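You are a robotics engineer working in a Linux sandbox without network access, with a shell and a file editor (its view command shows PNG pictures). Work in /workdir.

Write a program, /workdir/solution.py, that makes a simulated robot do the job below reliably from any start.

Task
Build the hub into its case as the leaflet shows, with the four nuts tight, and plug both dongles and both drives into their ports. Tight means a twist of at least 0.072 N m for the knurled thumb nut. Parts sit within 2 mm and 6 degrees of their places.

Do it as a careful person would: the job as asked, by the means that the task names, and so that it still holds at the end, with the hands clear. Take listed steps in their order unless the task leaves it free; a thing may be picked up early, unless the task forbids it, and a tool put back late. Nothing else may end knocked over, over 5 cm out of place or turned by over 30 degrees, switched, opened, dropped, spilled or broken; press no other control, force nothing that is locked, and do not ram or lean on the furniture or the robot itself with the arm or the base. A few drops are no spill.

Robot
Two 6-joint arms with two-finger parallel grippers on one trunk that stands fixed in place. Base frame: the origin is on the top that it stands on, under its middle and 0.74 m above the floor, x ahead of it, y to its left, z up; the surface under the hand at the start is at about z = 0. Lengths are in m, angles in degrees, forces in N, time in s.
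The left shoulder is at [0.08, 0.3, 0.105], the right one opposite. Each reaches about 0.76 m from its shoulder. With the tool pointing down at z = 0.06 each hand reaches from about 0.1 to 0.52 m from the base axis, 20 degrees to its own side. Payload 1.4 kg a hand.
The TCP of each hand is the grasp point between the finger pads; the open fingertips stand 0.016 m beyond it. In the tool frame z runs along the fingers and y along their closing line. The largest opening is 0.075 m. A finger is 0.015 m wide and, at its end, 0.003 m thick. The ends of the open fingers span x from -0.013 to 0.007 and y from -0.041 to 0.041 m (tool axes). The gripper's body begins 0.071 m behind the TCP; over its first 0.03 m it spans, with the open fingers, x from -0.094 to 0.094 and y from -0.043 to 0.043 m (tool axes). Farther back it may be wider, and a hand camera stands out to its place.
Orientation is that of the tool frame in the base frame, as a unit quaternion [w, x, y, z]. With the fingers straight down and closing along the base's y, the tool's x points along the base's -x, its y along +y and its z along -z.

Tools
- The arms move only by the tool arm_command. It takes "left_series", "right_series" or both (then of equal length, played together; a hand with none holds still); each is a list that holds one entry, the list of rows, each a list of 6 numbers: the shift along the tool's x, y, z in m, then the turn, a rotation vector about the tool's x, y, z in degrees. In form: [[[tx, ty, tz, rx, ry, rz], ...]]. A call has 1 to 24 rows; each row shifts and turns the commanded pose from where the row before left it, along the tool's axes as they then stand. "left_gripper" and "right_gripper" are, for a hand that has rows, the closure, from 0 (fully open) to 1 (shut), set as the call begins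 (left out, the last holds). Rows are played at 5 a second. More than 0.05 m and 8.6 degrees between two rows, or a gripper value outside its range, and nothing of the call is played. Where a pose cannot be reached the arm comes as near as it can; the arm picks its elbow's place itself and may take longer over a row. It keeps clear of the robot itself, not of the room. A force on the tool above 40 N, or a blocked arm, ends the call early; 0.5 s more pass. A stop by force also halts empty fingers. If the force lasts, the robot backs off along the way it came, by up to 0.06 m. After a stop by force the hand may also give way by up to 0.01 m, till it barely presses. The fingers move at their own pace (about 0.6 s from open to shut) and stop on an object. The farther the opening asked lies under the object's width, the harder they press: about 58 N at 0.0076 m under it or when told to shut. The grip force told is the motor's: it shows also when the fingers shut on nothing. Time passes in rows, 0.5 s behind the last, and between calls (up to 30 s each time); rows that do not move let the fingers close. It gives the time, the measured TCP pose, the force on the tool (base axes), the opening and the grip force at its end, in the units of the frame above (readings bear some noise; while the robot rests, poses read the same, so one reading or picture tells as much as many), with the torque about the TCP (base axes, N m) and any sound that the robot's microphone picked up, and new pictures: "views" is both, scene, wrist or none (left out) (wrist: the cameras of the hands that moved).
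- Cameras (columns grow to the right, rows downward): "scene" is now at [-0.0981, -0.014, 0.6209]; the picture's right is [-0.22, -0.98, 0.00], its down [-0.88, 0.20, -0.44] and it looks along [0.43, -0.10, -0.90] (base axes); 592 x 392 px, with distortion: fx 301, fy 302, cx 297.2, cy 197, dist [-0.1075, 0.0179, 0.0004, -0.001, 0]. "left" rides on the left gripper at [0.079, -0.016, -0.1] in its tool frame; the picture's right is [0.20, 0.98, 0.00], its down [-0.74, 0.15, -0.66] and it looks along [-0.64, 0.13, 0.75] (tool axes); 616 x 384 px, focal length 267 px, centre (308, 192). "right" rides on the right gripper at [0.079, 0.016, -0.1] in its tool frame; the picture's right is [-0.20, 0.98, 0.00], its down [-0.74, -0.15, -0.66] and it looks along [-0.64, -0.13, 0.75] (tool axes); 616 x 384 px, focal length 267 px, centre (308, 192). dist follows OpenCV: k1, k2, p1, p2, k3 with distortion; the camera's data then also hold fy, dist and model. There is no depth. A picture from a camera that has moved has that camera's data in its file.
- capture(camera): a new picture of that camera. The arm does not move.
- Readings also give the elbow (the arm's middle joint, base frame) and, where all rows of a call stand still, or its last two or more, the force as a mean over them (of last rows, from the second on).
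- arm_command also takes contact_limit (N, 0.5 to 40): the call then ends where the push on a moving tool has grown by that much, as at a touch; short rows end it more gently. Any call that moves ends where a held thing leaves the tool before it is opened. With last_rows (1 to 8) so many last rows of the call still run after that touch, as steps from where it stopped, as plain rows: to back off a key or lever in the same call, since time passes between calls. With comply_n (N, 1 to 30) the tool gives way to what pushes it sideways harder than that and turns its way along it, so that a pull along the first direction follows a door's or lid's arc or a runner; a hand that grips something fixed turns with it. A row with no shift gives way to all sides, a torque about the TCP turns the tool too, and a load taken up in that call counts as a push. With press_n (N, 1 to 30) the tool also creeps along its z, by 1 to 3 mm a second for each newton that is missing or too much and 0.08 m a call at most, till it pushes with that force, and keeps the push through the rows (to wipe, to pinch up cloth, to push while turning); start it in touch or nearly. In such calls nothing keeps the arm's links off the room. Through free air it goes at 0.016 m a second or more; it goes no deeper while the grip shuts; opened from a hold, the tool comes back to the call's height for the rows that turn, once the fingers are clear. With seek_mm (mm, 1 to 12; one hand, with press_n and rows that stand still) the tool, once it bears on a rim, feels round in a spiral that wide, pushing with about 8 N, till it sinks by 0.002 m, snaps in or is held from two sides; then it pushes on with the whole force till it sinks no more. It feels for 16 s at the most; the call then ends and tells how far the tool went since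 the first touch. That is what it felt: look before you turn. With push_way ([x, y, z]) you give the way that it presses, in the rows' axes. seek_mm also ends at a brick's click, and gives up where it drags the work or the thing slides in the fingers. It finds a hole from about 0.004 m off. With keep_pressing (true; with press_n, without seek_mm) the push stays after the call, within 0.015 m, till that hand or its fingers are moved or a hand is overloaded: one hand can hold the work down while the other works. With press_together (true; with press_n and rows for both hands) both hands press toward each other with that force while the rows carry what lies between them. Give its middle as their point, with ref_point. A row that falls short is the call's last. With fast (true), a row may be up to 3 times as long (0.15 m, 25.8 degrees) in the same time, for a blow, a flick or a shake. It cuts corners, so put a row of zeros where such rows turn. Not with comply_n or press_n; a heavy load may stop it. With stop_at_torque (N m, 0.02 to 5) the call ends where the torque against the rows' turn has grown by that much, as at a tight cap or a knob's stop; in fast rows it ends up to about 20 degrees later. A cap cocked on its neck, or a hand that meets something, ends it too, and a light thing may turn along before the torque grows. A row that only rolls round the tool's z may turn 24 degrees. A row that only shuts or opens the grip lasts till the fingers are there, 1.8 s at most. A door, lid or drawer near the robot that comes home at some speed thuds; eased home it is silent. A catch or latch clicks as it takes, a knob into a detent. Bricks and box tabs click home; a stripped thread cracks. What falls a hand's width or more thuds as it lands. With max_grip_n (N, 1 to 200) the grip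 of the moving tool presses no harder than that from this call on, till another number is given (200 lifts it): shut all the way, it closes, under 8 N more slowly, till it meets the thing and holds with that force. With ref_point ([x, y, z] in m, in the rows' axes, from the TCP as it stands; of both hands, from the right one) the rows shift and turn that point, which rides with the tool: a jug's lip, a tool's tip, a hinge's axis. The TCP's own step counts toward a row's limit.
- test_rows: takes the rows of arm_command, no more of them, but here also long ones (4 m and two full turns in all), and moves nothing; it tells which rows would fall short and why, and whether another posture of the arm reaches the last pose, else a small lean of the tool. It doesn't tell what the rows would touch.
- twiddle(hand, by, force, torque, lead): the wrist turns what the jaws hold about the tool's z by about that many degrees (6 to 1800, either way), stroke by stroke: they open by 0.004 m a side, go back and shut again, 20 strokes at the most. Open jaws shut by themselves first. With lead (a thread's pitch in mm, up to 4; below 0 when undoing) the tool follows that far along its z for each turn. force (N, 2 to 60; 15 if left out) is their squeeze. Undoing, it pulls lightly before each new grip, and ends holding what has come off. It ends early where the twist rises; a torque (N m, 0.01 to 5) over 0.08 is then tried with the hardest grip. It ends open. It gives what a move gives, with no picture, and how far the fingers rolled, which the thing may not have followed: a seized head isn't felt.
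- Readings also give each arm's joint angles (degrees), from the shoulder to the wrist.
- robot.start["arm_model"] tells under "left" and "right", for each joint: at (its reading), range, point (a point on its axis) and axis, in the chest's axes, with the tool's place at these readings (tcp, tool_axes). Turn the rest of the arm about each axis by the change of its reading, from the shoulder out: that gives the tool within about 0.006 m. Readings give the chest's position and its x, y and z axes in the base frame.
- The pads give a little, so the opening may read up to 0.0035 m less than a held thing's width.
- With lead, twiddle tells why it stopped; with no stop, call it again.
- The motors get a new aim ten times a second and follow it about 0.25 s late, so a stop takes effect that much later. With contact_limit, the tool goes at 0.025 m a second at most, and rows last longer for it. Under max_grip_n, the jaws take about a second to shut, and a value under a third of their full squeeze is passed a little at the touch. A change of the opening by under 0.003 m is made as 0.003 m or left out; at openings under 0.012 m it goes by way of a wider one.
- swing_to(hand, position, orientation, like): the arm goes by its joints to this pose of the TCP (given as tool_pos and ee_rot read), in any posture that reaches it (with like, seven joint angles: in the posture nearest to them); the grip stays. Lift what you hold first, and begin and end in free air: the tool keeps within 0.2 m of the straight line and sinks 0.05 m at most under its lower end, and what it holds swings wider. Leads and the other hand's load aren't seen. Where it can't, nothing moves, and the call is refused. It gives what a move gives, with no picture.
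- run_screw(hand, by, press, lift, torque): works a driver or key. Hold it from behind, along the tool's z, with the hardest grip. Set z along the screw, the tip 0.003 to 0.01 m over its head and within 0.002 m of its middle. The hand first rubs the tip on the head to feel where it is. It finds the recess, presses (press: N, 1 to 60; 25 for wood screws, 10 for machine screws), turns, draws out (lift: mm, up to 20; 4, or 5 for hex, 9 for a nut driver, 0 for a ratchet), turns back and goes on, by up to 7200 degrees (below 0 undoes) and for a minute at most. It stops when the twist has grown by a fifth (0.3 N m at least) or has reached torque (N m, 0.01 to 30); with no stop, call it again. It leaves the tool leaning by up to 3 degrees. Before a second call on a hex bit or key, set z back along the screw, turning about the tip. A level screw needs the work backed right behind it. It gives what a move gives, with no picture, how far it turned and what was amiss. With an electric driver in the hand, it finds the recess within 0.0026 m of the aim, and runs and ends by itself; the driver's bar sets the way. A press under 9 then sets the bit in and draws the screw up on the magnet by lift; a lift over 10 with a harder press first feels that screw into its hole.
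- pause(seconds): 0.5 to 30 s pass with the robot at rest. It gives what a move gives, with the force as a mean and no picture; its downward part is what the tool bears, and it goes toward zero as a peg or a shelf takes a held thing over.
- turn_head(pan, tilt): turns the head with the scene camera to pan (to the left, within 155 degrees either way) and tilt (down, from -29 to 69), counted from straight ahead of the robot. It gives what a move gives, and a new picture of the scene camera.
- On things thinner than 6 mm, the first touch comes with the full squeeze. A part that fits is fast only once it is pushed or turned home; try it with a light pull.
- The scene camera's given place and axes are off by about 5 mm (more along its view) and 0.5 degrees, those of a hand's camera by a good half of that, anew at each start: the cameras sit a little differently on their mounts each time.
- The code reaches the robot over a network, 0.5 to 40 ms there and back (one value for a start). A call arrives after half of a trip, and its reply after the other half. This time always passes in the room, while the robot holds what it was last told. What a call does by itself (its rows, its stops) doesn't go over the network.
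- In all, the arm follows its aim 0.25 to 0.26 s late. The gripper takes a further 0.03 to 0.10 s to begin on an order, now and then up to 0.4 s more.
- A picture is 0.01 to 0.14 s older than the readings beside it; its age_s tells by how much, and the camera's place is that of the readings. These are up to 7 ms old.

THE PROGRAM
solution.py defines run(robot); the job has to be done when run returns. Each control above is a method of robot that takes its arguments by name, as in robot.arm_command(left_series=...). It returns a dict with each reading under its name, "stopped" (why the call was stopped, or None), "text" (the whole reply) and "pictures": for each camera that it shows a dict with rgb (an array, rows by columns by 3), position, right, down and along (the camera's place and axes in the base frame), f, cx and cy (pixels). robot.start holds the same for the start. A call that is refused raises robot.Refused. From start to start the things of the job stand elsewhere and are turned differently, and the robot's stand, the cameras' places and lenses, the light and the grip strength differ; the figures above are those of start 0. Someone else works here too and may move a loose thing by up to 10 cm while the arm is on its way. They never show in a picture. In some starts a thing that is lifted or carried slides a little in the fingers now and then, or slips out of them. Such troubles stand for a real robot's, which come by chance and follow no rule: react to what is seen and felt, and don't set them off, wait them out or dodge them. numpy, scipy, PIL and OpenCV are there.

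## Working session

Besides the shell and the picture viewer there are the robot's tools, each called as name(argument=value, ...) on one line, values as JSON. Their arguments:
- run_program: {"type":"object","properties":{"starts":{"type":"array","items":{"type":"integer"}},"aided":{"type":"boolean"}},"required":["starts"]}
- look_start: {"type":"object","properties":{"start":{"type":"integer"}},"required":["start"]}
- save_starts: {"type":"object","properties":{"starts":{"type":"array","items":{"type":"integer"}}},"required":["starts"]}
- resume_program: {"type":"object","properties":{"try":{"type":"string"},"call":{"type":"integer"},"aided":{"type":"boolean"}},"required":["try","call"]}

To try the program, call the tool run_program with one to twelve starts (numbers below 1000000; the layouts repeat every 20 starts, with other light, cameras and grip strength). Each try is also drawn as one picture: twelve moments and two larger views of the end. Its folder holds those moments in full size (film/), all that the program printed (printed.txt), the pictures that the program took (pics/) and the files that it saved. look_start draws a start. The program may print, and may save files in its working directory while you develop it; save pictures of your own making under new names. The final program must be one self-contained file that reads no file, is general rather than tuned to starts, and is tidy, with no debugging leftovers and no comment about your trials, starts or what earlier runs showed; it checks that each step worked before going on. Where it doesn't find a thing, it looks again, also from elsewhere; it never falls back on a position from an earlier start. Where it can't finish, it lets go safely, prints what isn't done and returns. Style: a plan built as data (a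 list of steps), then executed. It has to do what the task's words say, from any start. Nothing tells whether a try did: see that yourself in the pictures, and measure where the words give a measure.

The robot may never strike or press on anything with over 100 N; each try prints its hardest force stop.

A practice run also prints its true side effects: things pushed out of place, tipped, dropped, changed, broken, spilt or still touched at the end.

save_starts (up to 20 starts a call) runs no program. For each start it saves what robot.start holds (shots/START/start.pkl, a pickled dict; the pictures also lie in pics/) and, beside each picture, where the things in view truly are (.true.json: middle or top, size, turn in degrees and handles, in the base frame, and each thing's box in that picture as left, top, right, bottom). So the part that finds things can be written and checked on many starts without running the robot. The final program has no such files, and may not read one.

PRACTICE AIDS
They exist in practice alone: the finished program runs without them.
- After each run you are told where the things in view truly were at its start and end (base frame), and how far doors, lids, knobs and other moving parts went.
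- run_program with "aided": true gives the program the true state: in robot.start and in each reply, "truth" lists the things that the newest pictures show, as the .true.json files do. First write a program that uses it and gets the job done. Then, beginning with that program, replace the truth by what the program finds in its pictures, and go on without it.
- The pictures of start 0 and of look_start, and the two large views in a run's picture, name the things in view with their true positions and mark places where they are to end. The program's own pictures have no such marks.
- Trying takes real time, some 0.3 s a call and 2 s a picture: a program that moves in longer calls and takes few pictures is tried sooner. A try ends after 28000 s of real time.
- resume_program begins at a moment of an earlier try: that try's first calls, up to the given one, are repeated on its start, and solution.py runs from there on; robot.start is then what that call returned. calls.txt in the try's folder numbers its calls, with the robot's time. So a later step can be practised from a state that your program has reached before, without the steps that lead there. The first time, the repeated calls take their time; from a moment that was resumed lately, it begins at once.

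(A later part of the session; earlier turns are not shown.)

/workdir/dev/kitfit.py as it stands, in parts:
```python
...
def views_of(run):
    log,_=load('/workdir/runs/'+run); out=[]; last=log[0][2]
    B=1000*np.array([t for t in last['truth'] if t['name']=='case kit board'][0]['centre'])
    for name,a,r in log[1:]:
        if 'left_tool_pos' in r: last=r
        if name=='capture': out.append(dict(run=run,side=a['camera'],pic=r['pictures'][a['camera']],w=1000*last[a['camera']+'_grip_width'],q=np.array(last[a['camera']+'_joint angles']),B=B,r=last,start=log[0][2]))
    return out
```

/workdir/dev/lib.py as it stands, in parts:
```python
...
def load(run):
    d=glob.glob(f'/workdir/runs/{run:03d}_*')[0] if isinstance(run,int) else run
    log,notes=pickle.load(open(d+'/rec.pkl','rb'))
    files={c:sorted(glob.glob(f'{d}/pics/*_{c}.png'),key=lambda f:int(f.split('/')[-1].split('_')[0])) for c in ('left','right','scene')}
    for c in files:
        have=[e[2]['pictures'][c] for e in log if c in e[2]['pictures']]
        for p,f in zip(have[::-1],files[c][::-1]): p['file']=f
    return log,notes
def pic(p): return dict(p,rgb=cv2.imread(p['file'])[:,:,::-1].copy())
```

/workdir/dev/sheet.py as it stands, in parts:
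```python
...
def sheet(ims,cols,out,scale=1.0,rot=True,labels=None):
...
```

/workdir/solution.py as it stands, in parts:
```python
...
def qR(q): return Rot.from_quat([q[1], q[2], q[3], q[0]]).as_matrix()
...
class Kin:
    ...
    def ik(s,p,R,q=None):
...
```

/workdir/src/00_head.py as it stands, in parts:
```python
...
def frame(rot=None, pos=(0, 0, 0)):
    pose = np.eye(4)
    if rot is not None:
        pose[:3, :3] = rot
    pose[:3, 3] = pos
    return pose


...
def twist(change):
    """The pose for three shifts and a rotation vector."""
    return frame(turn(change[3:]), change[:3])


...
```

View /workdir/start0/pics/000_scene.png

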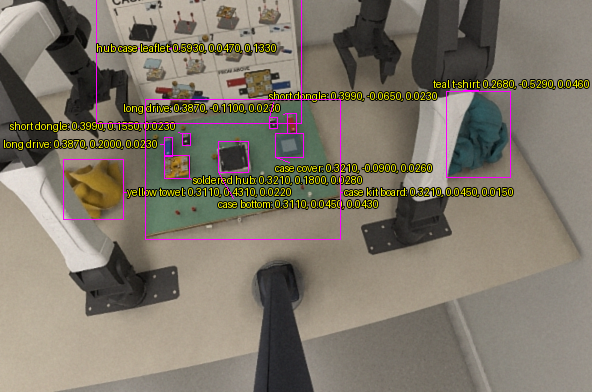

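```bash
cd /workdir && ls shots/0 shots/0/pics && python -c "
import json,pickle
s=pickle.load(open('shots/0/start.pkl','rb'))
for k,v in s.items():
    if k not in ('pictures','text'): print(k, v)
import glob
t=json.load(open(glob.glob('shots/0/pics/*scene*.true.json')[0]))
for x in (t if isinstance(t,list) else t.items()): print(x)
"
```

```text
shots/0:
pics
start.pkl

shots/0/pics:
000_left.json
000_left.png
000_left.true.json
000_right.json
000_right.png
000_right.true.json
000_scene.json
000_scene.png
000_scene.true.json
stopped None
clock 0.0
left_tool_pos [0.3981, 0.2962, 0.1114]
left_ee_rot [-0.011, 0.0, 1.0, -0.003]
left_wrist_force [0.4, 0.3, 0.1]
left_wrist_torque [-0.07, -0.01, 0.01]
left_grip_width 0.0749
left_finger_force 0.1
left_joint angles [0.4, 25.8, 0.0, 76.1, 79.3, 89.7, 0.4]
left_elbow [0.1951, 0.2992, 0.3428]
right_tool_pos [0.3942, -0.297, 0.1208]
right_ee_rot [-0.024, 0.002, 1.0, 0.001]
right_wrist_force [-0.4, -0.6, 0.9]
right_wrist_torque [-0.01, -0.02, 0.04]
right_grip_width 0.0749
right_finger_force 0.0
right_joint angles [0.4, 26.6, 0.0, 73.2, 82.9, 89.8, 0.5]
right_elbow [0.1981, -0.2992, 0.3409]
chest position [-0.0, -0.0002, 0.1051]
chest axes [[1.0, 0.0, 0.0], [0.0, 1.0, 0.0], [0.0, 0.0, 1.0]]
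head pan, tilt [-12.8, 64.0]
arm_model {'left': {'at': [0.44, 25.83, 0.0, 76.07, 79.29, 89.7, 0.4], 'range': [[-148.0, 173.0], [-88.0, 118.0], [0.0, 0.0], [2.0, 175.0], [-88.0, 88.0], [2.0, 178.0], [-118.0, 118.0]], 'point': [[0.06, 0.3, -0.0409], [0.08, 0.2998, 0.0], [0.08, 0.2998, 0.0], [0.195, 0.2989, 0.2377], [0.4471, 0.297, 0.2459], [0.4851, 0.2968, 0.1711], [0.4449, 0.2969, 0.1366]], 'axis': [[0.0, 0.0, -1.0], [0.0076, 1.0, 0.0], [0.0, 0.0, 0.0], [0.0076, 1.0, 0.0], [0.0076, 1.0, 0.0], [0.9998, -0.0076, -0.0207], [0.0208, 0.0051, 0.9998]], 'slides': [False, False, False, False, False, False, False], 'tcp': [0.3981, 0.2962, 0.0065], 'tool_axes': [[-0.9998, 0.0006, 0.0208], [0.0005, 1.0, -0.0051], [-0.0208, -0.0051, -0.9998]]}, 'right': {'at': [0.36, 26.56, 0.0, 73.24, 82.92, 89.83, 0.52], 'range': [[-148.0, 173.0], [-88.0, 118.0], [0.0, 0.0], [2.0, 175.0], [-88.0, 88.0], [2.0, 178.0], [-118.0, 118.0]], 'point': [[0.06, -0.3, -0.0409], [0.08, -0.2998, 0.0], [0.08, -0.2998, 0.0], [0.198, -0.2991, 0.2362], [0.4497, -0.2975, 0.2536], [0.4856, -0.2973, 0.1778], [0.4445, -0.2975, 0.1444]], 'axis': [[0.0, 0.0, 1.0], [-0.0063, 1.0, 0.0], [0.0, 0.0, 0.0], [-0.0063, 1.0, 0.0], [-0.0063, 1.0, 0.0], [-0.9989, -0.0063, 0.0474], [-0.0474, 0.0026, -0.9989]], 'slides': [False, False, False, False, False, False, False], 'tcp': [0.3943, -0.297, 0.0157], 'tool_axes': [[-0.9989, 0.0028, 0.0474], [0.0029, 1.0, 0.0025], [-0.0474, 0.0026, -0.9989]]}}
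('time_s', 0.0)
('things', [{'name': 'soldered hub', 'centre': [0.321, 0.18, 0.028], 'size': [0.054, 0.054, 0.007], 'yaw': -90.0, 'tilt': 0, 'foot_top_z': [0.024, 0.031], 'box': [164, 155, 189, 178]}, {'name': 'case cover', 'centre': [0.321, -0.09, 0.026], 'size': [0.058, 0.058, 0.003], 'yaw': -90.0, 'tilt': 0, 'foot_top_z': [0.024, 0.027], 'box': [276, 133, 303, 157]}, {'name': 'knurled thumb nut', 'centre': [0.428, 0.233, 0.015], 'size': [0.012, 0.012, 0.009], 'yaw': 5.0, 'tilt': 0, 'foot_top_z': [0.01, 0.019]}, {'name': 'knurled thumb nut', 'centre': [0.441, 0.162, 0.015], 'size': [0.012, 0.012, 0.009], 'yaw': -59.0, 'tilt': 0, 'foot_top_z': [0.01, 0.019]}, {'name': 'short dongle', 'centre': [0.399, 0.155, 0.023], 'size': [0.015, 0.007, 0.032], 'yaw': -90.0, 'tilt': 90, 'foot_top_z': [0.019, 0.026], 'box': [182, 133, 190, 145]}, {'name': 'long drive', 'centre': [0.387, -0.11, 0.023], 'size': [0.016, 0.007, 0.056], 'yaw': -90.0, 'tilt': 90, 'foot_top_z': [0.019, 0.026], 'box': [287, 113, 296, 133]}, {'name': 'short dongle', 'centre': [0.399, -0.065, 0.023], 'size': [0.015, 0.007, 0.032], 'yaw': -90.0, 'tilt': 90, 'foot_top_z': [0.019, 0.026], 'box': [269, 117, 277, 128]}, {'name': 'long drive', 'centre': [0.387, 0.2, 0.023], 'size': [0.016, 0.007, 0.056], 'yaw': -90.0, 'tilt': 90, 'foot_top_z': [0.019, 0.026], 'box': [164, 137, 172, 156]}, {'name': 'yellow towel', 'centre': [0.311, 0.431, 0.022], 'corners': [[0.267, 0.53, 0.001], [0.267, 0.333, 0.004], [0.389, 0.339, 0.001], [0.363, 0.542, 0.007]], 'top_z': 0.067, 'own_corners': [[0.363, 0.542, 0.007], [0.267, 0.53, 0.001], [0.25, 0.473, 0.009], [0.389, 0.339, 0.001]], 'lies_open': 0.2, 'box': [63, 159, 123, 219]}, {'name': 'teal t-shirt', 'centre': [0.268, -0.529, 0.046], 'corners': [[0.187, -0.624, 0.005], [0.313, -0.647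, 0.01], [0.355, -0.443, 0.068], [0.172, -0.427, 0.015]], 'top_z': 0.141, 'own_corners': [[0.169, -0.486, 0.002], [0.201, -0.505, 0.001], [0.171, -0.569, 0.03], [0.171, -0.554, 0.004]], 'lies_open': 0.12, 'neck': [0.326, -0.55, 0.078], 'box': [446, 91, 510, 177]}, {'name': 'case bottom', 'centre': [0.311, 0.045, 0.043], 'size': [0.062, 0.062, 0.034], 'yaw': -90.0, 'tilt': 0, 'foot_top_z': [0.026, 0.06], 'box': [218, 141, 248, 172]}, {'name': 'case kit board', 'centre': [0.321, 0.045, 0.015], 'size': [0.44, 0.3, 0.03], 'yaw': -90.0, 'tilt': 0, 'foot_top_z': [0.0, 0.03], 'box': [145, 99, 340, 239]}, {'name': 'hub case leaflet', 'centre': [0.593, 0.047, 0.133], 'size': [0.42, 0.193, 0.265], 'yaw': -91.0, 'tilt': 0, 'foot_top_z': [0.0, 0.265], 'box': [96, -21, 301, 123]}])
```

```bash
cd /workdir && cat > /tmp/a.py <<'E'
exec(open('/workdir/dev/kitfit.py').read())
V=views_of('007_start0')
sheet([pic(V[i]['pic'])['rgb'] for i in (8,12,17,24)],2,'/tmp/s.png',scale=1.3)
import collections
for s in range(20):
    names={}
    for f in glob.glob(f'shots/{s}/pics/*.true.json'):
        for t in json.load(open(f))['things']:
            names[(t['name'],tuple(t['centre']))]=t
    B=np.array([k[1] for k in names if k[0]=='case kit board'][0])*1000
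    print(s,B[:2],[ (k[0][:7],*(np.array(k[1])*1000-(B[0],B[1],0)).round().astype(int).tolist(),t['tilt']) for k,t in names.items() if 'nut' in k[0] or 'spacer' in k[0]])
log,_=load('/workdir/runs/007_start0')
c=collections.Counter()
for n,a,r in log:
    for t in r.get('truth',[]) or []: c[(t['name'],tuple(t.get('size',())))]+=1
print(c)
E
python /tmp/a.py
```

```text
0 [321.  45.] [('knurled', 107, 188, 15, 0), ('knurled', 120, 117, 15, 0)]
1 [371.  95.] [('knurled', 34, -226, 6, 90)]
2 [321. -55.] [('knurled', 142, -109, 15, 0), ('knurled', 118, 216, 15, 0)]
3 [371. -55.] [('knurled', 18, -53, 15, 0), ('knurled', -5, 100, 15, 0)]
4 [371.  45.] [('knurled', 119, 204, 15, 0), ('knurled', -31, 208, 15, 0)]
5 [321.  45.] [('knurled', 91, -241, 5, 180), ('knurled', -3, -176, 15, 0), ('knurled', -35, -92, 15, 0), ('knurled', -41, -124, 15, 0)]
6 [371.  45.] [('knurled', 118, 20, 15, 0), ('knurled', 39, 84, 15, 0), ('knurled', 132, 65, 15, 0)]
7 [371.  -5.] [('knurled', 80, 212, 15, 0)]
8 [321.  95.] [('knurled', 120, -213, 15, 0), ('knurled', -28, 176, 15, 0), ('knurled', 116, 178, 15, 0)]
9 [371. -55.] [('knurled', 36, 242, 5, 180), ('knurled', -7, 231, 6, 56), ('knurled', 89, -198, 15, 0), ('knurled', 133, -26, 15, 0)]
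10 [371.  -5.] [('knurled', 25, -185, 15, 0), ('knurled', -41, 53, 15, 0), ('knurled', 20, -89, 15, 0)]
11 [271. -55.] [('long sp', -157, 148, 3, 90), ('knurled', -38, -131, 15, 0), ('knurled', -28, -177, 15, 0), ('knurled', 135, -192, 15, 0)]
12 [271.  45.] [('knurled', -40, 82, 15, 0), ('knurled', -5, -63, 15, 0), ('knurled', -43, -49, 15, 0)]
13 [ 371. -105.] [('knurled', 68, -58, 15, 0), ('knurled', 50, 67, 15, 0), ('knurled', 92, 255, 6, 90), ('knurled', -41, -163, 15, 0)]
14 [371.  -5.] [('knurled', 130, -162, 15, 0), ('knurled', 2, 193, 15, 0)]
15 [371.  -5.] [('knurled', -43, 56, 15, 0), ('knurled', 31, 202, 15, 0), ('knurled', 71, -76, 15, 0), ('knurled', -13, -52, 15, 0)]
16 [321. -55.] [('knurled', 146, -42, 15, 0)]
17 [271.  45.] [('knurled', 128, 163, 15, 0), ('knurled', 8, 72, 15, 0)]
18 [371.  -5.] [('knurled', -3, 215, 15, 0), ('knurled', 62, -207, 15, 0), ('knurled', -1, -53, 15, 0), ('knurled', 1, 55, 15, 0)]
19 [371.  95.] [('knurled', 40, 227, 6, 90), ('knurled', 47, -63, 15, 0), ('knurled', 54, 55, 15, 0), ('knurled', -35, 80, 15, 0)]
Counter({('knurled thumb nut', (0.012, 0.012, 0.009)): 584, ('long spacer', (0.008, 0.008, 0.012)): 570, ('short dongle', (0.015, 0.007, 0.032)): 460, ('long drive', (0.016, 0.007, 0.056)): 460, ('short spacer', (0.008, 0.008, 0.008)): 274, ('soldered hub', (0.054, 0.054, 0.007)): 231, ('case cover', (0.058, 0.058, 0.003)): 231, ('case bottom', (0.062, 0.062, 0.034)): 223, ('case kit board', (0.44, 0.3, 0.03)): 205, ('teal t-shirt', ()): 167, ('hub case leaflet', (0.42, 0.193, 0.265)): 148, ('yellow towel', ()): 61})
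```

View /tmp/s.png

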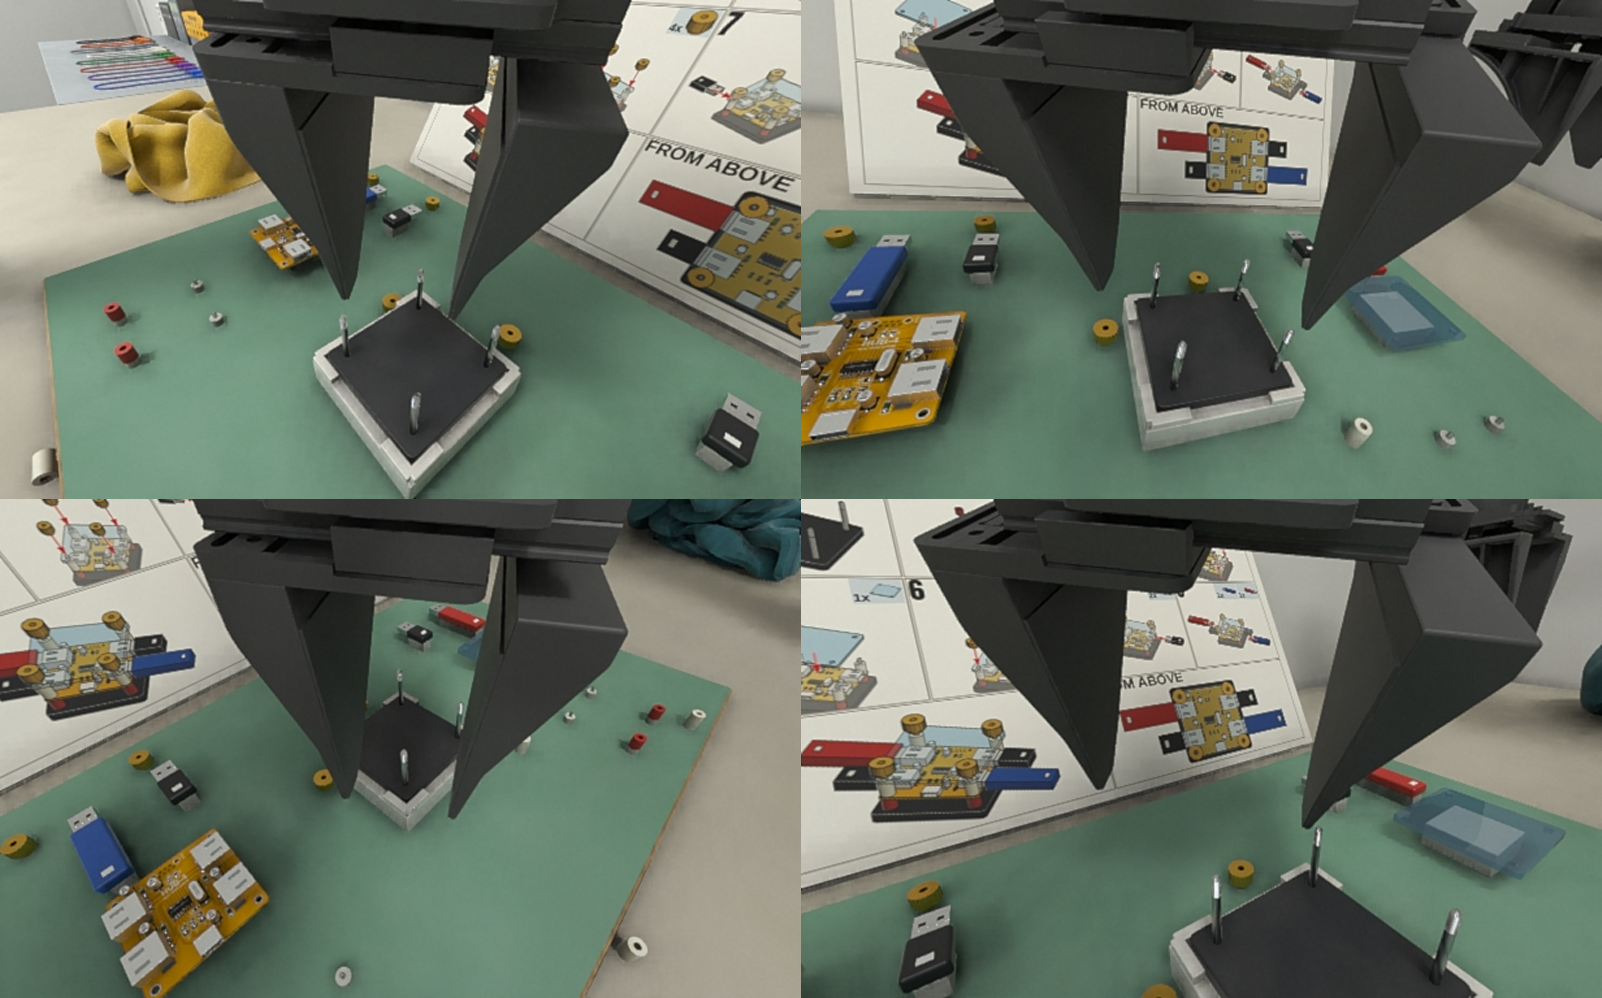

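```bash
cd /workdir && cat > /tmp/a.py <<'E'
exec(open('/workdir/dev/kitfit.py').read())
for run in ('007_start0','007_start2'):
  log,_=load('/workdir/runs/'+run); st=log[0][2]
  for side in ('left','right'):
    K=Kin(st,side)
    rd=lambda r: frame(qR(r[side+'_ee_rot']),np.array(r[side+'_tool_pos']))
    C=rd(st); qprev=np.array(st[side+'_joint angles'])[K.IDX]; out=[]
    for n,a,r in log[1:]:
        if n=='arm_command' and side+'_series' in a:
            for row in a[side+'_series'][0]: C=C@twist(np.array(row))
            q=np.array(r[side+'_joint angles'])[K.IDX]
            qc,_=K.ik(C[:3,3],C[:3,:3],q); T=rd(r); qr,_=K.ik(T[:3,3],T[:3,:3],q)
            out.append(np.r_[qr-qprev,qr-qc,1000*(T[:3,3]-C[:3,3])]); qprev=qr
    out=np.array(out)
    print(run,side,len(out))
    if run=='007_start0' and side=='left': print(out[8:30])
    for j in range(6):
        m=np.abs(out[:,j])>1
        A=np.c_[np.ones(m.sum()),np.sign(out[m,j])]; x=np.linalg.lstsq(A,out[m,6+j],rcond=None)[0]; print(j,x,np.std(out[m,6+j]-A@x).round(3),end=' | ')
    print()
E
python /tmp/a.py; ls runs/00[456]*; sed -n 1,200p solution.py | tail -45
```

```text
007_start0 left 131
[[ -24.507    -4.3074    7.2593   -8.1724   -9.0557  -69.976     0.2075   -0.228     0.3368   -0.1695    0.4799    0.2248   -0.7312    0.2453    0.0235]
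 [  20.6375   -3.1552    3.0944    7.5457    8.9503   97.9099   -0.1553    0.1446    0.0691   -0.0581   -0.0181   -0.2614    0.5068    0.829    -1.1472]
 [  -8.5332  -20.9642   25.4361    1.0802  -12.2251 -114.3315    0.2585    0.4839   -0.4871    0.0275    0.2804    0.399     1.4052   -1.535     0.2957]
 [   9.0205    9.5927   -8.166   -36.3298    2.6637   28.7647   -0.2928   -0.6893    0.8184   -0.178    -0.3356   -0.5868   -1.008     3.2206   -0.1398]
 [   1.8586   21.9377  -31.2956   10.6776   -2.3409   20.3862    0.0278   -0.5401    0.4898   -0.2579    0.2487   -0.4887   -0.0341    1.3264    1.7363]
 [  -5.5278  -21.5727   30.2602    1.777    -1.2146   -2.3232    0.2962    0.152    -0.0957   -0.1631    0.4035    0.1807    0.2973   -1.2714   -0.3451]
 [   8.3493   15.8606  -23.4811   18.1676    3.7103  -32.1538   -0.1364   -0.2672    0.2252    0.0462   -0.1426    0.1586   -0.4851    1.1827    0.5983]
 [ -12.2732   -7.5796   14.1641   -7.1281  -26.6997  -25.273     0.1618    0.1544    0.1695   -0.4609    0.1174    0.0896    0.2716   -1.1139   -1.6452]
 [ -15.1242  -22.0621   20.6982   11.1356   -3.5031  -27.0157    0.0985   -0.145     0.0441   -0.3557    0.2316    0.059     1.1863   -0.2319    0.0713]
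 [  18.8334   26.6623  -28.2253   -4.3033   33.3192   63.3038   -0.1191   -0.6098    0.8774   -0.7538   -0.0237   -0.5272    0.2217    1.2176   -0.3655]
 [   7.1098   -7.3734    9.2895    1.3026   -2.1199   -3.8517   -0.4225    0.2259    0.1022   -0.4753    0.0843    0.2896    2.5247    0.3829   -1.7167]
 [  -8.9025   11.7333  -15.7826   13.4583   14.8787   92.5056    0.1609   -0.6061    0.5946   -0.5583   -0.013    -0.3506   -0.9138   -0.4783    0.868 ]
 [  -7.9832  -17.3796   19.367   -21.604     4.2743  -18.5358    0.1253    0.2703   -0.3823    0.2289   -0.0408    0.0742    0.2651   -1.2245    0.2687]
 [  15.2199   12.8581  -13.0797    9.6835  -19.8983 -126.8164   -0.1043   -0.2798    0.1188   -0.1462    0.3276    0.1222    1.1251    1.0674    1.3527]
 [  24.057     3.9167   -5.0611   -5.5303   20.1579  139.2101   -0.0782   -0.3804    0.5422   -0.4986    0.0835   -0.4138    0.6719    0.8048    0.1733]
 [ -31.2086   -9.9475   11.2717   -2.0814  -25.5375  -55.107     0.2303   -0.8955    0.7649   -0.8248    0.4893    0.2604   -0.0298   -0.1491    1.3917]
 [  15.8308   35.683   -53.2242   22.2845   -5.0165    1.446    -0.094    -0.3631    0.2409   -0.0496    0.4965   -0.0964    1.6295    1.5474    1.3665]
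 [ -13.6021  -39.9758   63.2153  -46.1902   15.7554  -25.8447    0.0438    0.0751   -0.1325    0.1861   -0.082     0.1823   -0.532    -0.4183   -0.0308]
 [ -19.2237  -11.2901   10.328    34.8013  -16.6918   33.8503    0.1996    0.1313    0.0498   -0.6026    0.2587   -0.5632    1.7717   -0.3575   -1.4578]
 [  25.32     12.5993  -14.5428  -17.2581   18.7888  -36.8932    0.0523   -0.4201    0.618    -0.2717    0.1658    0.2734   -1.1419    1.2879   -0.4485]
 [ -17.4425   -4.5695    4.2987   11.3119  -15.2799  -42.2002    0.1686   -0.0797    0.4176   -0.6501    0.5091    0.3992    0.7504    0.0916   -1.3757]
 [   3.0049    0.5482    2.6301  -27.0197  -15.1397   31.0661   -0.1195    0.0527    0.1457    0.0705    0.4762   -0.4479    0.9475    2.2678   -1.629 ]]
0 [ 0.0349 -0.1311] 0.123 | 1 [-0.2244 -0.2412] 0.278 | 2 [ 0.3524 -0.2303] 0.372 | 3 [-0.3341 -0.0791] 0.357 | 4 [ 0.1323 -0.1933] 0.175 | 5 [-0.1076 -0.2993] 0.148 | 
007_start0 right 35
0 [ 0.0266 -0.1273] 0.102 | 1 [-0.2383 -0.3086] 0.277 | 2 [ 0.4114 -0.2665] 0.371 | 3 [-0.376  -0.1285] 0.215 | 4 [ 0.1043 -0.1968] 0.169 | 5 [ 0.0952 -0.2561] 0.161 | 
007_start2 left 131
0 [ 0.0863 -0.1744] 0.07 | 1 [ 0.1505 -0.2494] 0.256 | 2 [-0.0004 -0.1477] 0.333 | 3 [-0.0729 -0.022 ] 0.204 | 4 [ 0.2099 -0.1876] 0.154 | 5 [-0.0469 -0.2471] 0.125 | 
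007_start2 right 35
0 [-0.0626 -0.0934] 0.094 | 1 [-0.1988 -0.2354] 0.238 | 2 [ 0.15   -0.1882] 0.314 | 3 [-0.0593 -0.1064] 0.253 | 4 [-0.0199 -0.2475] 0.152 | 5 [-0.0757 -0.2005] 0.165 | 
runs/004_start0:
calls.txt
film
film.png
log.pkl
pics
printed.txt
solution.py

runs/005_start0:
calls.txt
film
film.png
log.pkl
pics
printed.txt
solution.py

runs/006_start0:
calls.txt
film
film.png
log.pkl
pics
printed.txt
solution.py
        return s.robot.capture(camera=s.side)

def pose(yaw, tilt): return rz(yaw) @ ry(-tilt) @ DOWN
import pickle as _pk
class Rec:
    """Development only: records every call."""
    def __init__(s, robot):
        s._r = robot; s.start = robot.start; s.Refused = robot.Refused
        s.log = [('start', {}, s._slim(robot.start))]; s.notes = []
    def _slim(s, r):
        d = dict(r); d['pictures'] = {k: {a: b for a, b in p.items() if a != 'rgb'} for k, p in r.get('pictures', {}).items()}
        return d
    def __getattr__(s, name):
        f = getattr(s._r, name)
        def g(**k):
            r = f(**k); s.log.append((name, k, s._slim(r))); return r
        return g
    def save(s): _pk.dump((s.log, s.notes), open('rec.pkl', 'wb'))
def run(robot):
    robot = Rec(robot)
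    L = Arm(robot, 'left'); Rr = Arm(robot, 'right')
    B = np.array([t for t in robot.start['truth'] if t['name'] == 'case kit board'][0]['centre']); B[2] = 0
    rng = np.random.default_rng(int(B[1] * 1000) + 500)
    for A, s in ((L, 1), (Rr, -1)):
        A.move([0.36, s * 0.3, 0.11], pose(0, 10))
        for g in (0, 0.3, 0.6, 0.8, 0.9, 1.0):
            A.move(A.cp, grip=g, still=4); A.look()
        n = 0
        while n < 26:
            p = B + [rng.uniform(-0.14, 0.08), s * rng.uniform(-0.17, 0.17), rng.uniform(0.09, 0.11)]
            if n % 2 == 0: p = B + [rng.uniform(-0.03, 0.04), rng.uniform(-0.04, 0.04), rng.uniform(0.088, 0.10)]
            R = pose(-s * rng.uniform(-40, 120), rng.uniform(-10, 35)) @ rx(rng.uniform(-12, 12))
            rv = Rot.from_matrix(A.cR.T @ R).as_rotvec(); ok = True; q = A.q[Kin.IDX]
            for t in np.linspace(0.1, 1, 10):
                q, o = A.K.ik(A.cp + t * (p - A.cp), A.cR @ Rot.from_rotvec(rv * t).as_matrix(), q)
                ok &= o and A.K.margin(q).min() > 4
            if not ok or p[1] * s < -0.12: continue
            A.move(p, R, grip=[0.0, 0.9, 0.5][n % 3], still=2); A.look(); n += 1
        A.move([0.3, s * 0.1, 0.11], pose(-s * 30, 10), still=2)
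        if s == 1:
            for ax in range(3):
                for d in [1] * 12 + [-1] * 16 + [1] * 4:
                    A.move(A.cp + d * 0.0005 * np.eye(3)[ax]); robot.notes.append((A.cp, A.cR, len(robot.log) - 1))
        A.move([0.3, s * 0.32, 0.13], pose(0, 10))
    robot.save()
```

```bash
cd /workdir && cat > /tmp/a.py <<'E'
exec(open('/workdir/dev/kitfit.py').read())
import matplotlib
E
python /tmp/a.py; cat > /tmp/a.py <<'E'
exec(open('/workdir/dev/kitfit.py').read())
for run in ('007_start0',):
  log,notes=load('/workdir/runs/'+run); st=log[0][2]; side='left'
  K=Kin(st,side)
  rd=lambda r: frame(qR(r[side+'_ee_rot']),np.array(r[side+'_tool_pos']))
  q0=None
  for cp,cR,i in notes[:96]:
        r=log[i][2]; q=np.array(r[side+'_joint angles'])[K.IDX]
        qc,_=K.ik(cp,cR,q); T=rd(r); qr,_=K.ik(T[:3,3],T[:3,:3],q)
        if q0 is None: q0=qc; p0=cp
        print(' '.join('%5.2f'%v for v in (qc-q0)[:4]),'|',' '.join('%5.2f'%v for v in (qr-q0)[:5]),'|',' '.join('%4.1f'%v for v in np.r_[cp-p0,T[:3,3]-p0]*1000))
  print(log[i][2]['text'][:1500])
E
python /tmp/a.py
```

```text
 0.00  0.00  0.00  0.00 | -0.18 -0.23  0.57 -0.50 -0.18 |  0.0  0.0  0.0  0.2  1.0 -1.3
-0.06  0.08 -0.10  0.01 | -0.16 -0.23  0.57 -0.50 -0.17 |  0.5  0.0  0.0  0.1  0.9 -1.3
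-0.11  0.17 -0.20  0.03 | -0.22 -0.21  0.52 -0.47 -0.16 |  1.0  0.0  0.0  0.3  1.0 -1.2
-0.17  0.25 -0.30  0.04 | -0.28 -0.09  0.16 -0.37 -0.24 |  1.5  0.0  0.0  1.4  0.4 -0.2
-0.22  0.34 -0.39  0.05 | -0.28 -0.09  0.16 -0.37 -0.24 |  2.0  0.0  0.0  1.4  0.4 -0.2
-0.28  0.42 -0.49  0.06 | -0.33  0.07 -0.01 -0.32 -0.14 |  2.5  0.0  0.0  2.2  0.5 -0.3
-0.33  0.51 -0.59  0.08 | -0.40  0.06  0.02 -0.35 -0.15 |  3.0  0.0  0.0  2.4  0.8 -0.4
-0.39  0.59 -0.69  0.09 | -0.38  0.04 -0.05 -0.26 -0.15 |  3.5  0.0  0.0  2.3  0.8  0.0
-0.44  0.67 -0.79  0.10 | -0.49  0.15  0.08 -0.39 -0.22 |  4.0  0.0  0.0  2.6  1.2 -1.1
-0.49  0.76 -0.89  0.12 | -0.49  0.15  0.08 -0.39 -0.22 |  4.5  0.0  0.0  2.6  1.2 -1.1
-0.55  0.84 -0.99  0.13 | -0.62  0.31 -0.18 -0.40 -0.19 |  5.0  0.0  0.0  4.1  1.1 -0.8
-0.60  0.93 -1.09  0.14 | -0.61  0.29 -0.19 -0.38 -0.19 |  5.5  0.0  0.0  4.0  1.1 -0.7
-0.55  0.84 -0.99  0.13 | -0.62  0.31 -0.20 -0.38 -0.19 |  5.0  0.0  0.0  4.1  1.1 -0.7
-0.49  0.76 -0.89  0.12 | -0.56  0.32 -0.21 -0.38 -0.18 |  4.5  0.0  0.0  3.9  0.8 -0.7
-0.44  0.67 -0.79  0.10 | -0.48  0.34 -0.17 -0.44 -0.16 |  4.0  0.0  0.0  3.7  0.4 -1.0
-0.39  0.59 -0.69  0.09 | -0.48  0.34 -0.15 -0.46 -0.16 |  3.5  0.0  0.0  3.7  0.4 -1.1
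-0.33  0.51 -0.59  0.08 | -0.28  0.30 -0.21 -0.36 -0.15 |  3.0  0.0  0.0  2.9 -0.3 -0.6
-0.28  0.42 -0.49  0.06 | -0.34  0.30 -0.19 -0.38 -0.15 |  2.5  0.0  0.0  3.1 -0.1 -0.7
-0.22  0.34 -0.39  0.05 | -0.34  0.30 -0.19 -0.38 -0.15 |  2.0  0.0  0.0  3.1 -0.1 -0.7
-0.17  0.25 -0.30  0.04 | -0.32  0.27  0.02 -0.46 -0.19 |  1.5  0.0  0.0  2.4  0.1 -1.5
-0.11  0.17 -0.20  0.03 | -0.32  0.27  0.02 -0.46 -0.19 |  1.0  0.0  0.0  2.4  0.1 -1.5
-0.06  0.08 -0.10  0.01 | -0.29  0.12  0.08 -0.37 -0.18 |  0.5  0.0  0.0  1.8  0.4 -1.0
-0.00  0.00  0.00  0.00 | -0.29  0.12  0.11 -0.39 -0.18 |  0.0  0.0  0.0  1.8  0.4 -1.1
 0.06 -0.08  0.10 -0.01 | -0.26  0.04  0.14 -0.33 -0.18 | -0.5  0.0  0.0  1.4  0.5 -0.8
 0.11 -0.17  0.20 -0.02 |  0.02 -0.15  0.38 -0.38 -0.13 | -1.0  0.0  0.0 -0.3 -0.2 -0.9
 0.17 -0.25  0.29 -0.04 |  0.06 -0.12  0.37 -0.41 -0.13 | -1.5  0.0  0.0 -0.3 -0.4 -1.0
 0.22 -0.34  0.39 -0.05 |  0.06 -0.12  0.37 -0.41 -0.13 | -2.0  0.0  0.0 -0.3 -0.4 -1.0
 0.28 -0.42  0.49 -0.06 |  0.20 -0.28  0.69 -0.31 -0.10 | -2.5  0.0  0.0 -2.2  0.2 -1.6
 0.22 -0.34  0.39 -0.05 |  0.16 -0.26  0.69 -0.33 -0.11 | -2.0  0.0  0.0 -2.0  0.3 -1.7
 0.17 -0.25  0.29 -0.04 |  0.17 -0.28  0.69 -0.31 -0.10 | -1.5  0.0  0.0 -2.1  0.3 -1.6
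 0.11 -0.17  0.20 -0.02 |  0.11 -0.27  0.70 -0.33 -0.10 | -1.0  0.0  0.0 -1.9  0.5 -1.7
 0.06 -0.09  0.10 -0.01 |  0.11 -0.27  0.70 -0.33 -0.10 | -0.5  0.0  0.0 -1.9  0.5 -1.7
-0.01 -0.16  0.18 -0.03 | -0.02 -0.21  0.59 -0.28 -0.13 | -0.5  0.5  0.0 -1.2  0.9 -1.5
-0.08 -0.22  0.26 -0.04 | -0.02 -0.21  0.59 -0.28 -0.13 | -0.5  1.0  0.0 -1.2  0.9 -1.5
-0.15 -0.29  0.34 -0.05 | -0.02 -0.21  0.59 -0.28 -0.13 | -0.5  1.5  0.0 -1.2  0.9 -1.5
-0.22 -0.36  0.42 -0.07 | -0.08 -0.22  0.60 -0.28 -0.14 | -0.5  2.0  0.0 -1.0  1.2 -1.5
-0.29 -0.43  0.50 -0.08 | -0.23 -0.43  0.75 -0.48 -0.16 | -0.5  2.5  0.0 -0.4  1.7 -1.1
-0.35 -0.50  0.58 -0.09 | -0.13 -0.30  0.64 -0.35 -0.09 | -0.5  3.0  0.0 -0.7  1.4 -1.3
-0.42 -0.57  0.66 -0.10 | -0.17 -0.48  0.85 -0.38 -0.10 | -0.5  3.5  0.0 -1.2  2.1 -1.3
-0.49 -0.64  0.74 -0.12 | -0.25 -0.45  0.93 -0.49 -0.11 | -0.5  4.0  0.0 -0.8  2.4 -1.8
-0.56 -0.71  0.82 -0.13 | -0.25 -0.45  0.93 -0.49 -0.11 | -0.5  4.5  0.0 -0.8  2.4 -1.8
-0.63 -0.78  0.90 -0.14 | -0.41 -0.78  1.22 -0.61 -0.20 | -0.5  5.0  0.0 -1.0  3.5 -1.4
-0.70 -0.84  0.98 -0.15 | -0.59 -0.84  1.37 -0.79 -0.18 | -0.5  5.5  0.0 -0.2  4.3 -1.7
-0.77 -0.91  1.06 -0.17 | -0.62 -0.88  1.29 -0.69 -0.19 | -0.5  6.0  0.0 -0.2  4.5 -1.2
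-0.70 -0.84  0.98 -0.15 | -0.59 -0.85  1.28 -0.70 -0.18 | -0.5  5.5  0.0 -0.2  4.3 -1.3
-0.63 -0.78  0.90 -0.14 | -0.59 -0.85  1.28 -0.70 -0.18 | -0.5  5.0  0.0 -0.2  4.3 -1.3
-0.56 -0.71  0.82 -0.13 | -0.50 -0.85  1.28 -0.70 -0.17 | -0.5  4.5  0.0 -0.5  3.9 -1.3
-0.49 -0.64  0.74 -0.12 | -0.50 -0.85  1.28 -0.70 -0.17 | -0.5  4.0  0.0 -0.5  3.9 -1.3
-0.42 -0.57  0.66 -0.10 | -0.40 -0.83  1.31 -0.74 -0.16 | -0.5  3.5  0.0 -0.8  3.5 -1.5
-0.35 -0.50  0.58 -0.09 | -0.35 -0.87  1.31 -0.76 -0.26 | -0.5  3.0  0.0 -1.1  3.0 -1.3
-0.29 -0.43  0.50 -0.08 | -0.38 -0.81  1.26 -0.71 -0.15 | -0.5  2.5  0.0 -0.8  3.3 -1.4
-0.22 -0.36  0.42 -0.07 | -0.32 -0.79  1.26 -0.74 -0.15 | -0.5  2.0  0.0 -0.9  3.0 -1.5
-0.15 -0.29  0.34 -0.05 | -0.30 -0.66  1.02 -0.63 -0.14 | -0.5  1.5  0.0 -0.5  2.5 -1.1
-0.08 -0.22  0.26 -0.04 | -0.30 -0.76  1.08 -0.70 -0.10 | -0.5  1.0  0.0 -0.4  2.6 -0.9
-0.01 -0.15  0.18 -0.03 | -0.30 -0.76  1.08 -0.70 -0.10 | -0.5  0.5  0.0 -0.4  2.6 -0.9
 0.06 -0.08  0.10 -0.01 | -0.10 -0.64  0.90 -0.64 -0.06 | -0.5  0.0  0.0 -0.7  1.4 -0.7
 0.12 -0.01  0.02  0.00 | -0.03 -0.63  0.90 -0.63 -0.05 | -0.5 -0.5  0.0 -0.9  1.1 -0.7
 0.19  0.06 -0.07  0.01 | -0.03 -0.63  0.90 -0.63 -0.05 | -0.5 -1.0  0.0 -0.9  1.1 -0.7
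 0.26  0.13 -0.15  0.03 |  0.08 -0.45  0.68 -0.65 -0.13 | -0.5 -1.5  0.0 -0.7 -0.3 -0.7
 0.33  0.20 -0.23  0.04 |  0.08 -0.45  0.68 -0.65 -0.13 | -0.5 -2.0  0.0 -0.7 -0.3 -0.7
 0.26  0.13 -0.15  0.03 |  0.08 -0.45  0.68 -0.65 -0.13 | -0.5 -1.5  0.0 -0.7 -0.3 -0.7
 0.19  0.06 -0.07  0.01 |  0.06 -0.45  0.66 -0.63 -0.14 | -0.5 -1.0  0.0 -0.6 -0.2 -0.6
 0.12 -0.01  0.02  0.00 |  0.07 -0.43  0.66 -0.65 -0.13 | -0.5 -0.5  0.0 -0.6 -0.3 -0.7
 0.06 -0.08  0.10 -0.01 | -0.10 -0.46  0.67 -0.63 -0.16 | -0.5  0.0  0.0 -0.1  0.5 -0.6
 0.06 -0.09 -0.01  0.10 | -0.06 -0.45  0.66 -0.63 -0.16 | -0.5  0.0  0.5 -0.2  0.3 -0.6
 0.06 -0.09 -0.12  0.21 | -0.01 -0.39  0.59 -0.46 -0.08 | -0.5  0.0  1.0 -0.6  0.4 -0.6
 0.06 -0.10 -0.23  0.33 | -0.01 -0.39  0.56 -0.43 -0.08 | -0.5  0.0  1.5 -0.6  0.4 -0.5
 0.06 -0.11 -0.33  0.44 |  0.06 -0.51  0.57 -0.33 -0.08 | -0.5  0.0  2.0 -1.2  0.5  0.1
 0.06 -0.11 -0.44  0.55 |  0.03 -0.44  0.38 -0.19 -0.08 | -0.5  0.0  2.5 -0.9  0.4  0.6
 0.06 -0.11 -0.55  0.66 |  0.06 -0.52  0.37 -0.02 -0.14 | -0.5  0.0  3.0 -1.6  0.7  1.0
 0.06 -0.11 -0.66  0.78 | -0.11 -0.50  0.33 -0.09 -0.10 | -0.5  0.0  3.5 -0.6  1.1  1.1
 0.06 -0.12 -0.77  0.89 |  0.01 -0.45  0.20 -0.01 -0.09 | -0.5  0.0  4.0 -0.8  0.5  1.4
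 0.06 -0.12 -0.88  1.00 |  0.07 -0.42 -0.24  0.39 -0.08 | -0.5  0.0  4.5 -0.8  0.1  3.2
 0.06 -0.12 -0.99  1.12 | -0.01 -0.43 -0.21  0.38 -0.09 | -0.5  0.0  5.0 -0.6  0.5  3.1
 0.06 -0.13 -1.10  1.23 |  0.02 -0.52 -0.14  0.40 -0.09 | -0.5  0.0  5.5 -1.0  0.6  3.3
 0.06 -0.13 -1.21  1.34 |  0.02 -0.42 -0.47  0.62 -0.09 | -0.5  0.0  6.0 -0.6  0.3  4.2
 0.06 -0.13 -1.10  1.23 |  0.02 -0.42 -0.47  0.62 -0.09 | -0.5  0.0  5.5 -0.6  0.3  4.2
 0.06 -0.12 -0.99  1.12 |  0.02 -0.42 -0.47  0.62 -0.09 | -0.5  0.0  5.0 -0.6  0.3  4.2
 0.06 -0.12 -0.88  1.00 |  0.06 -0.41 -0.48  0.62 -0.08 | -0.5  0.0  4.5 -0.7  0.1  4.2
 0.06 -0.12 -0.77  0.89 |  0.06 -0.41 -0.48  0.62 -0.08 | -0.5  0.0  4.0 -0.7  0.1  4.2
 0.06 -0.11 -0.66  0.78 |  0.04 -0.43 -0.44  0.49 -0.03 | -0.5  0.0  3.5 -0.3  0.0  4.1
 0.06 -0.11 -0.55  0.67 |  0.07 -0.42 -0.44  0.49 -0.03 | -0.5  0.0  3.0 -0.4 -0.1  4.1
 0.06 -0.11 -0.44  0.55 |  0.06 -0.48 -0.12  0.23 -0.02 | -0.5  0.0  2.5 -0.6  0.1  3.0
 0.06 -0.10 -0.34  0.44 |  0.10 -0.47 -0.11  0.21 -0.02 | -0.5  0.0  2.0 -0.7 -0.1  2.9
 0.06 -0.10 -0.23  0.33 |  0.07 -0.47  0.09  0.01 -0.03 | -0.5  0.0  1.5 -0.6  0.1  2.0
 0.06 -0.09 -0.12  0.21 |  0.08 -0.49  0.11  0.01 -0.03 | -0.5  0.0  1.0 -0.7  0.1  2.0
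 0.06 -0.09 -0.01  0.10 |  0.08 -0.41  0.28 -0.13 -0.08 | -0.5  0.0  0.5 -0.9  0.1  0.9
 0.06 -0.08  0.10 -0.01 | -0.07 -0.46  0.44 -0.39 -0.15 | -0.5  0.0  0.0 -0.2  0.3  0.4
 0.06 -0.08  0.21 -0.13 |  0.05 -0.41  0.63 -0.48 -0.07 | -0.5  0.0 -0.5 -0.9  0.2 -0.7
 0.06 -0.07  0.31 -0.24 |  0.05 -0.41  0.63 -0.48 -0.07 | -0.5  0.0 -1.0 -0.9  0.2 -0.7
 0.06 -0.07  0.42 -0.35 | -0.13 -0.57  0.96 -0.96 -0.22 | -0.5  0.0 -1.5  0.0  0.4 -1.3
 0.06 -0.06  0.53 -0.46 | -0.11 -0.57  0.96 -0.96 -0.21 | -0.5  0.0 -2.0 -0.1  0.3 -1.3
 0.06 -0.07  0.42 -0.35 | -0.12 -0.58  0.98 -0.96 -0.22 | -0.5  0.0 -1.5 -0.1  0.4 -1.3
 0.06 -0.07  0.31 -0.24 | -0.11 -0.48  0.92 -0.85 -0.16 | -0.5  0.0 -1.0 -0.2  0.6 -1.6
 0.06 -0.08  0.21 -0.13 | -0.08 -0.50  0.94 -0.86 -0.15 | -0.5  0.0 -0.5 -0.4  0.5 -1.6
 0.06 -0.09  0.10 -0.01 |  0.02 -0.43  0.77 -0.60 -0.07 | -0.5  0.0  0.0 -0.9  0.4 -1.2
clock: 155.6
left_tool_pos: [0.2996, 0.1004, 0.1088]
left_ee_rot: [0.086, 0.259, 0.962, -0.024]
left_wrist_force: [-0.4, 0.8, -0.7]
left_wrist_torque: [-0.05, 0.03, -0.01]
left_grip_width: 0.0082
left_finger_force: 0.1
left_joint angles: [39.3, 8.8, 0.0, 98.0, 63.1, 91.5, 9.0]
left_elbow: [0.1069, 0.262, 0.3659]
right_tool_pos: [0.3941, -0.297, 0.1207]
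right_ee_rot: [-0.024, 0.002, 1.0, 0.001]
right_wrist_force: [-0.7, -0.2, -0.7]
right_wrist_torque: [-0.02, -0.01, -0.02]
right_grip_width: 0.0749
right_finger_force: 0.0
right_joint angles: [0.4, 26.6, 0.0, 73.3, 82.9, 89.8, 0.5]
right_elbow: [0.1981, -0.2992, 0.3409]
left joints allow a turn about the tool's z of: [130.0, -110.0]
chest position: [-0.0, -0.0002, 0.1051]
chest axes: [[1.0, 0.0, 0.0], [0.0, 1.0, 0.0], [0.0, 0.0, 1.0]]
head pan, tilt: [-12.8, 64.0]Traceback (most recent call last):
  File "/tmp/a.py", line 2, in <module>
    import matplotlib
ModuleNotFoundError: No module named 'matplotlib'
```

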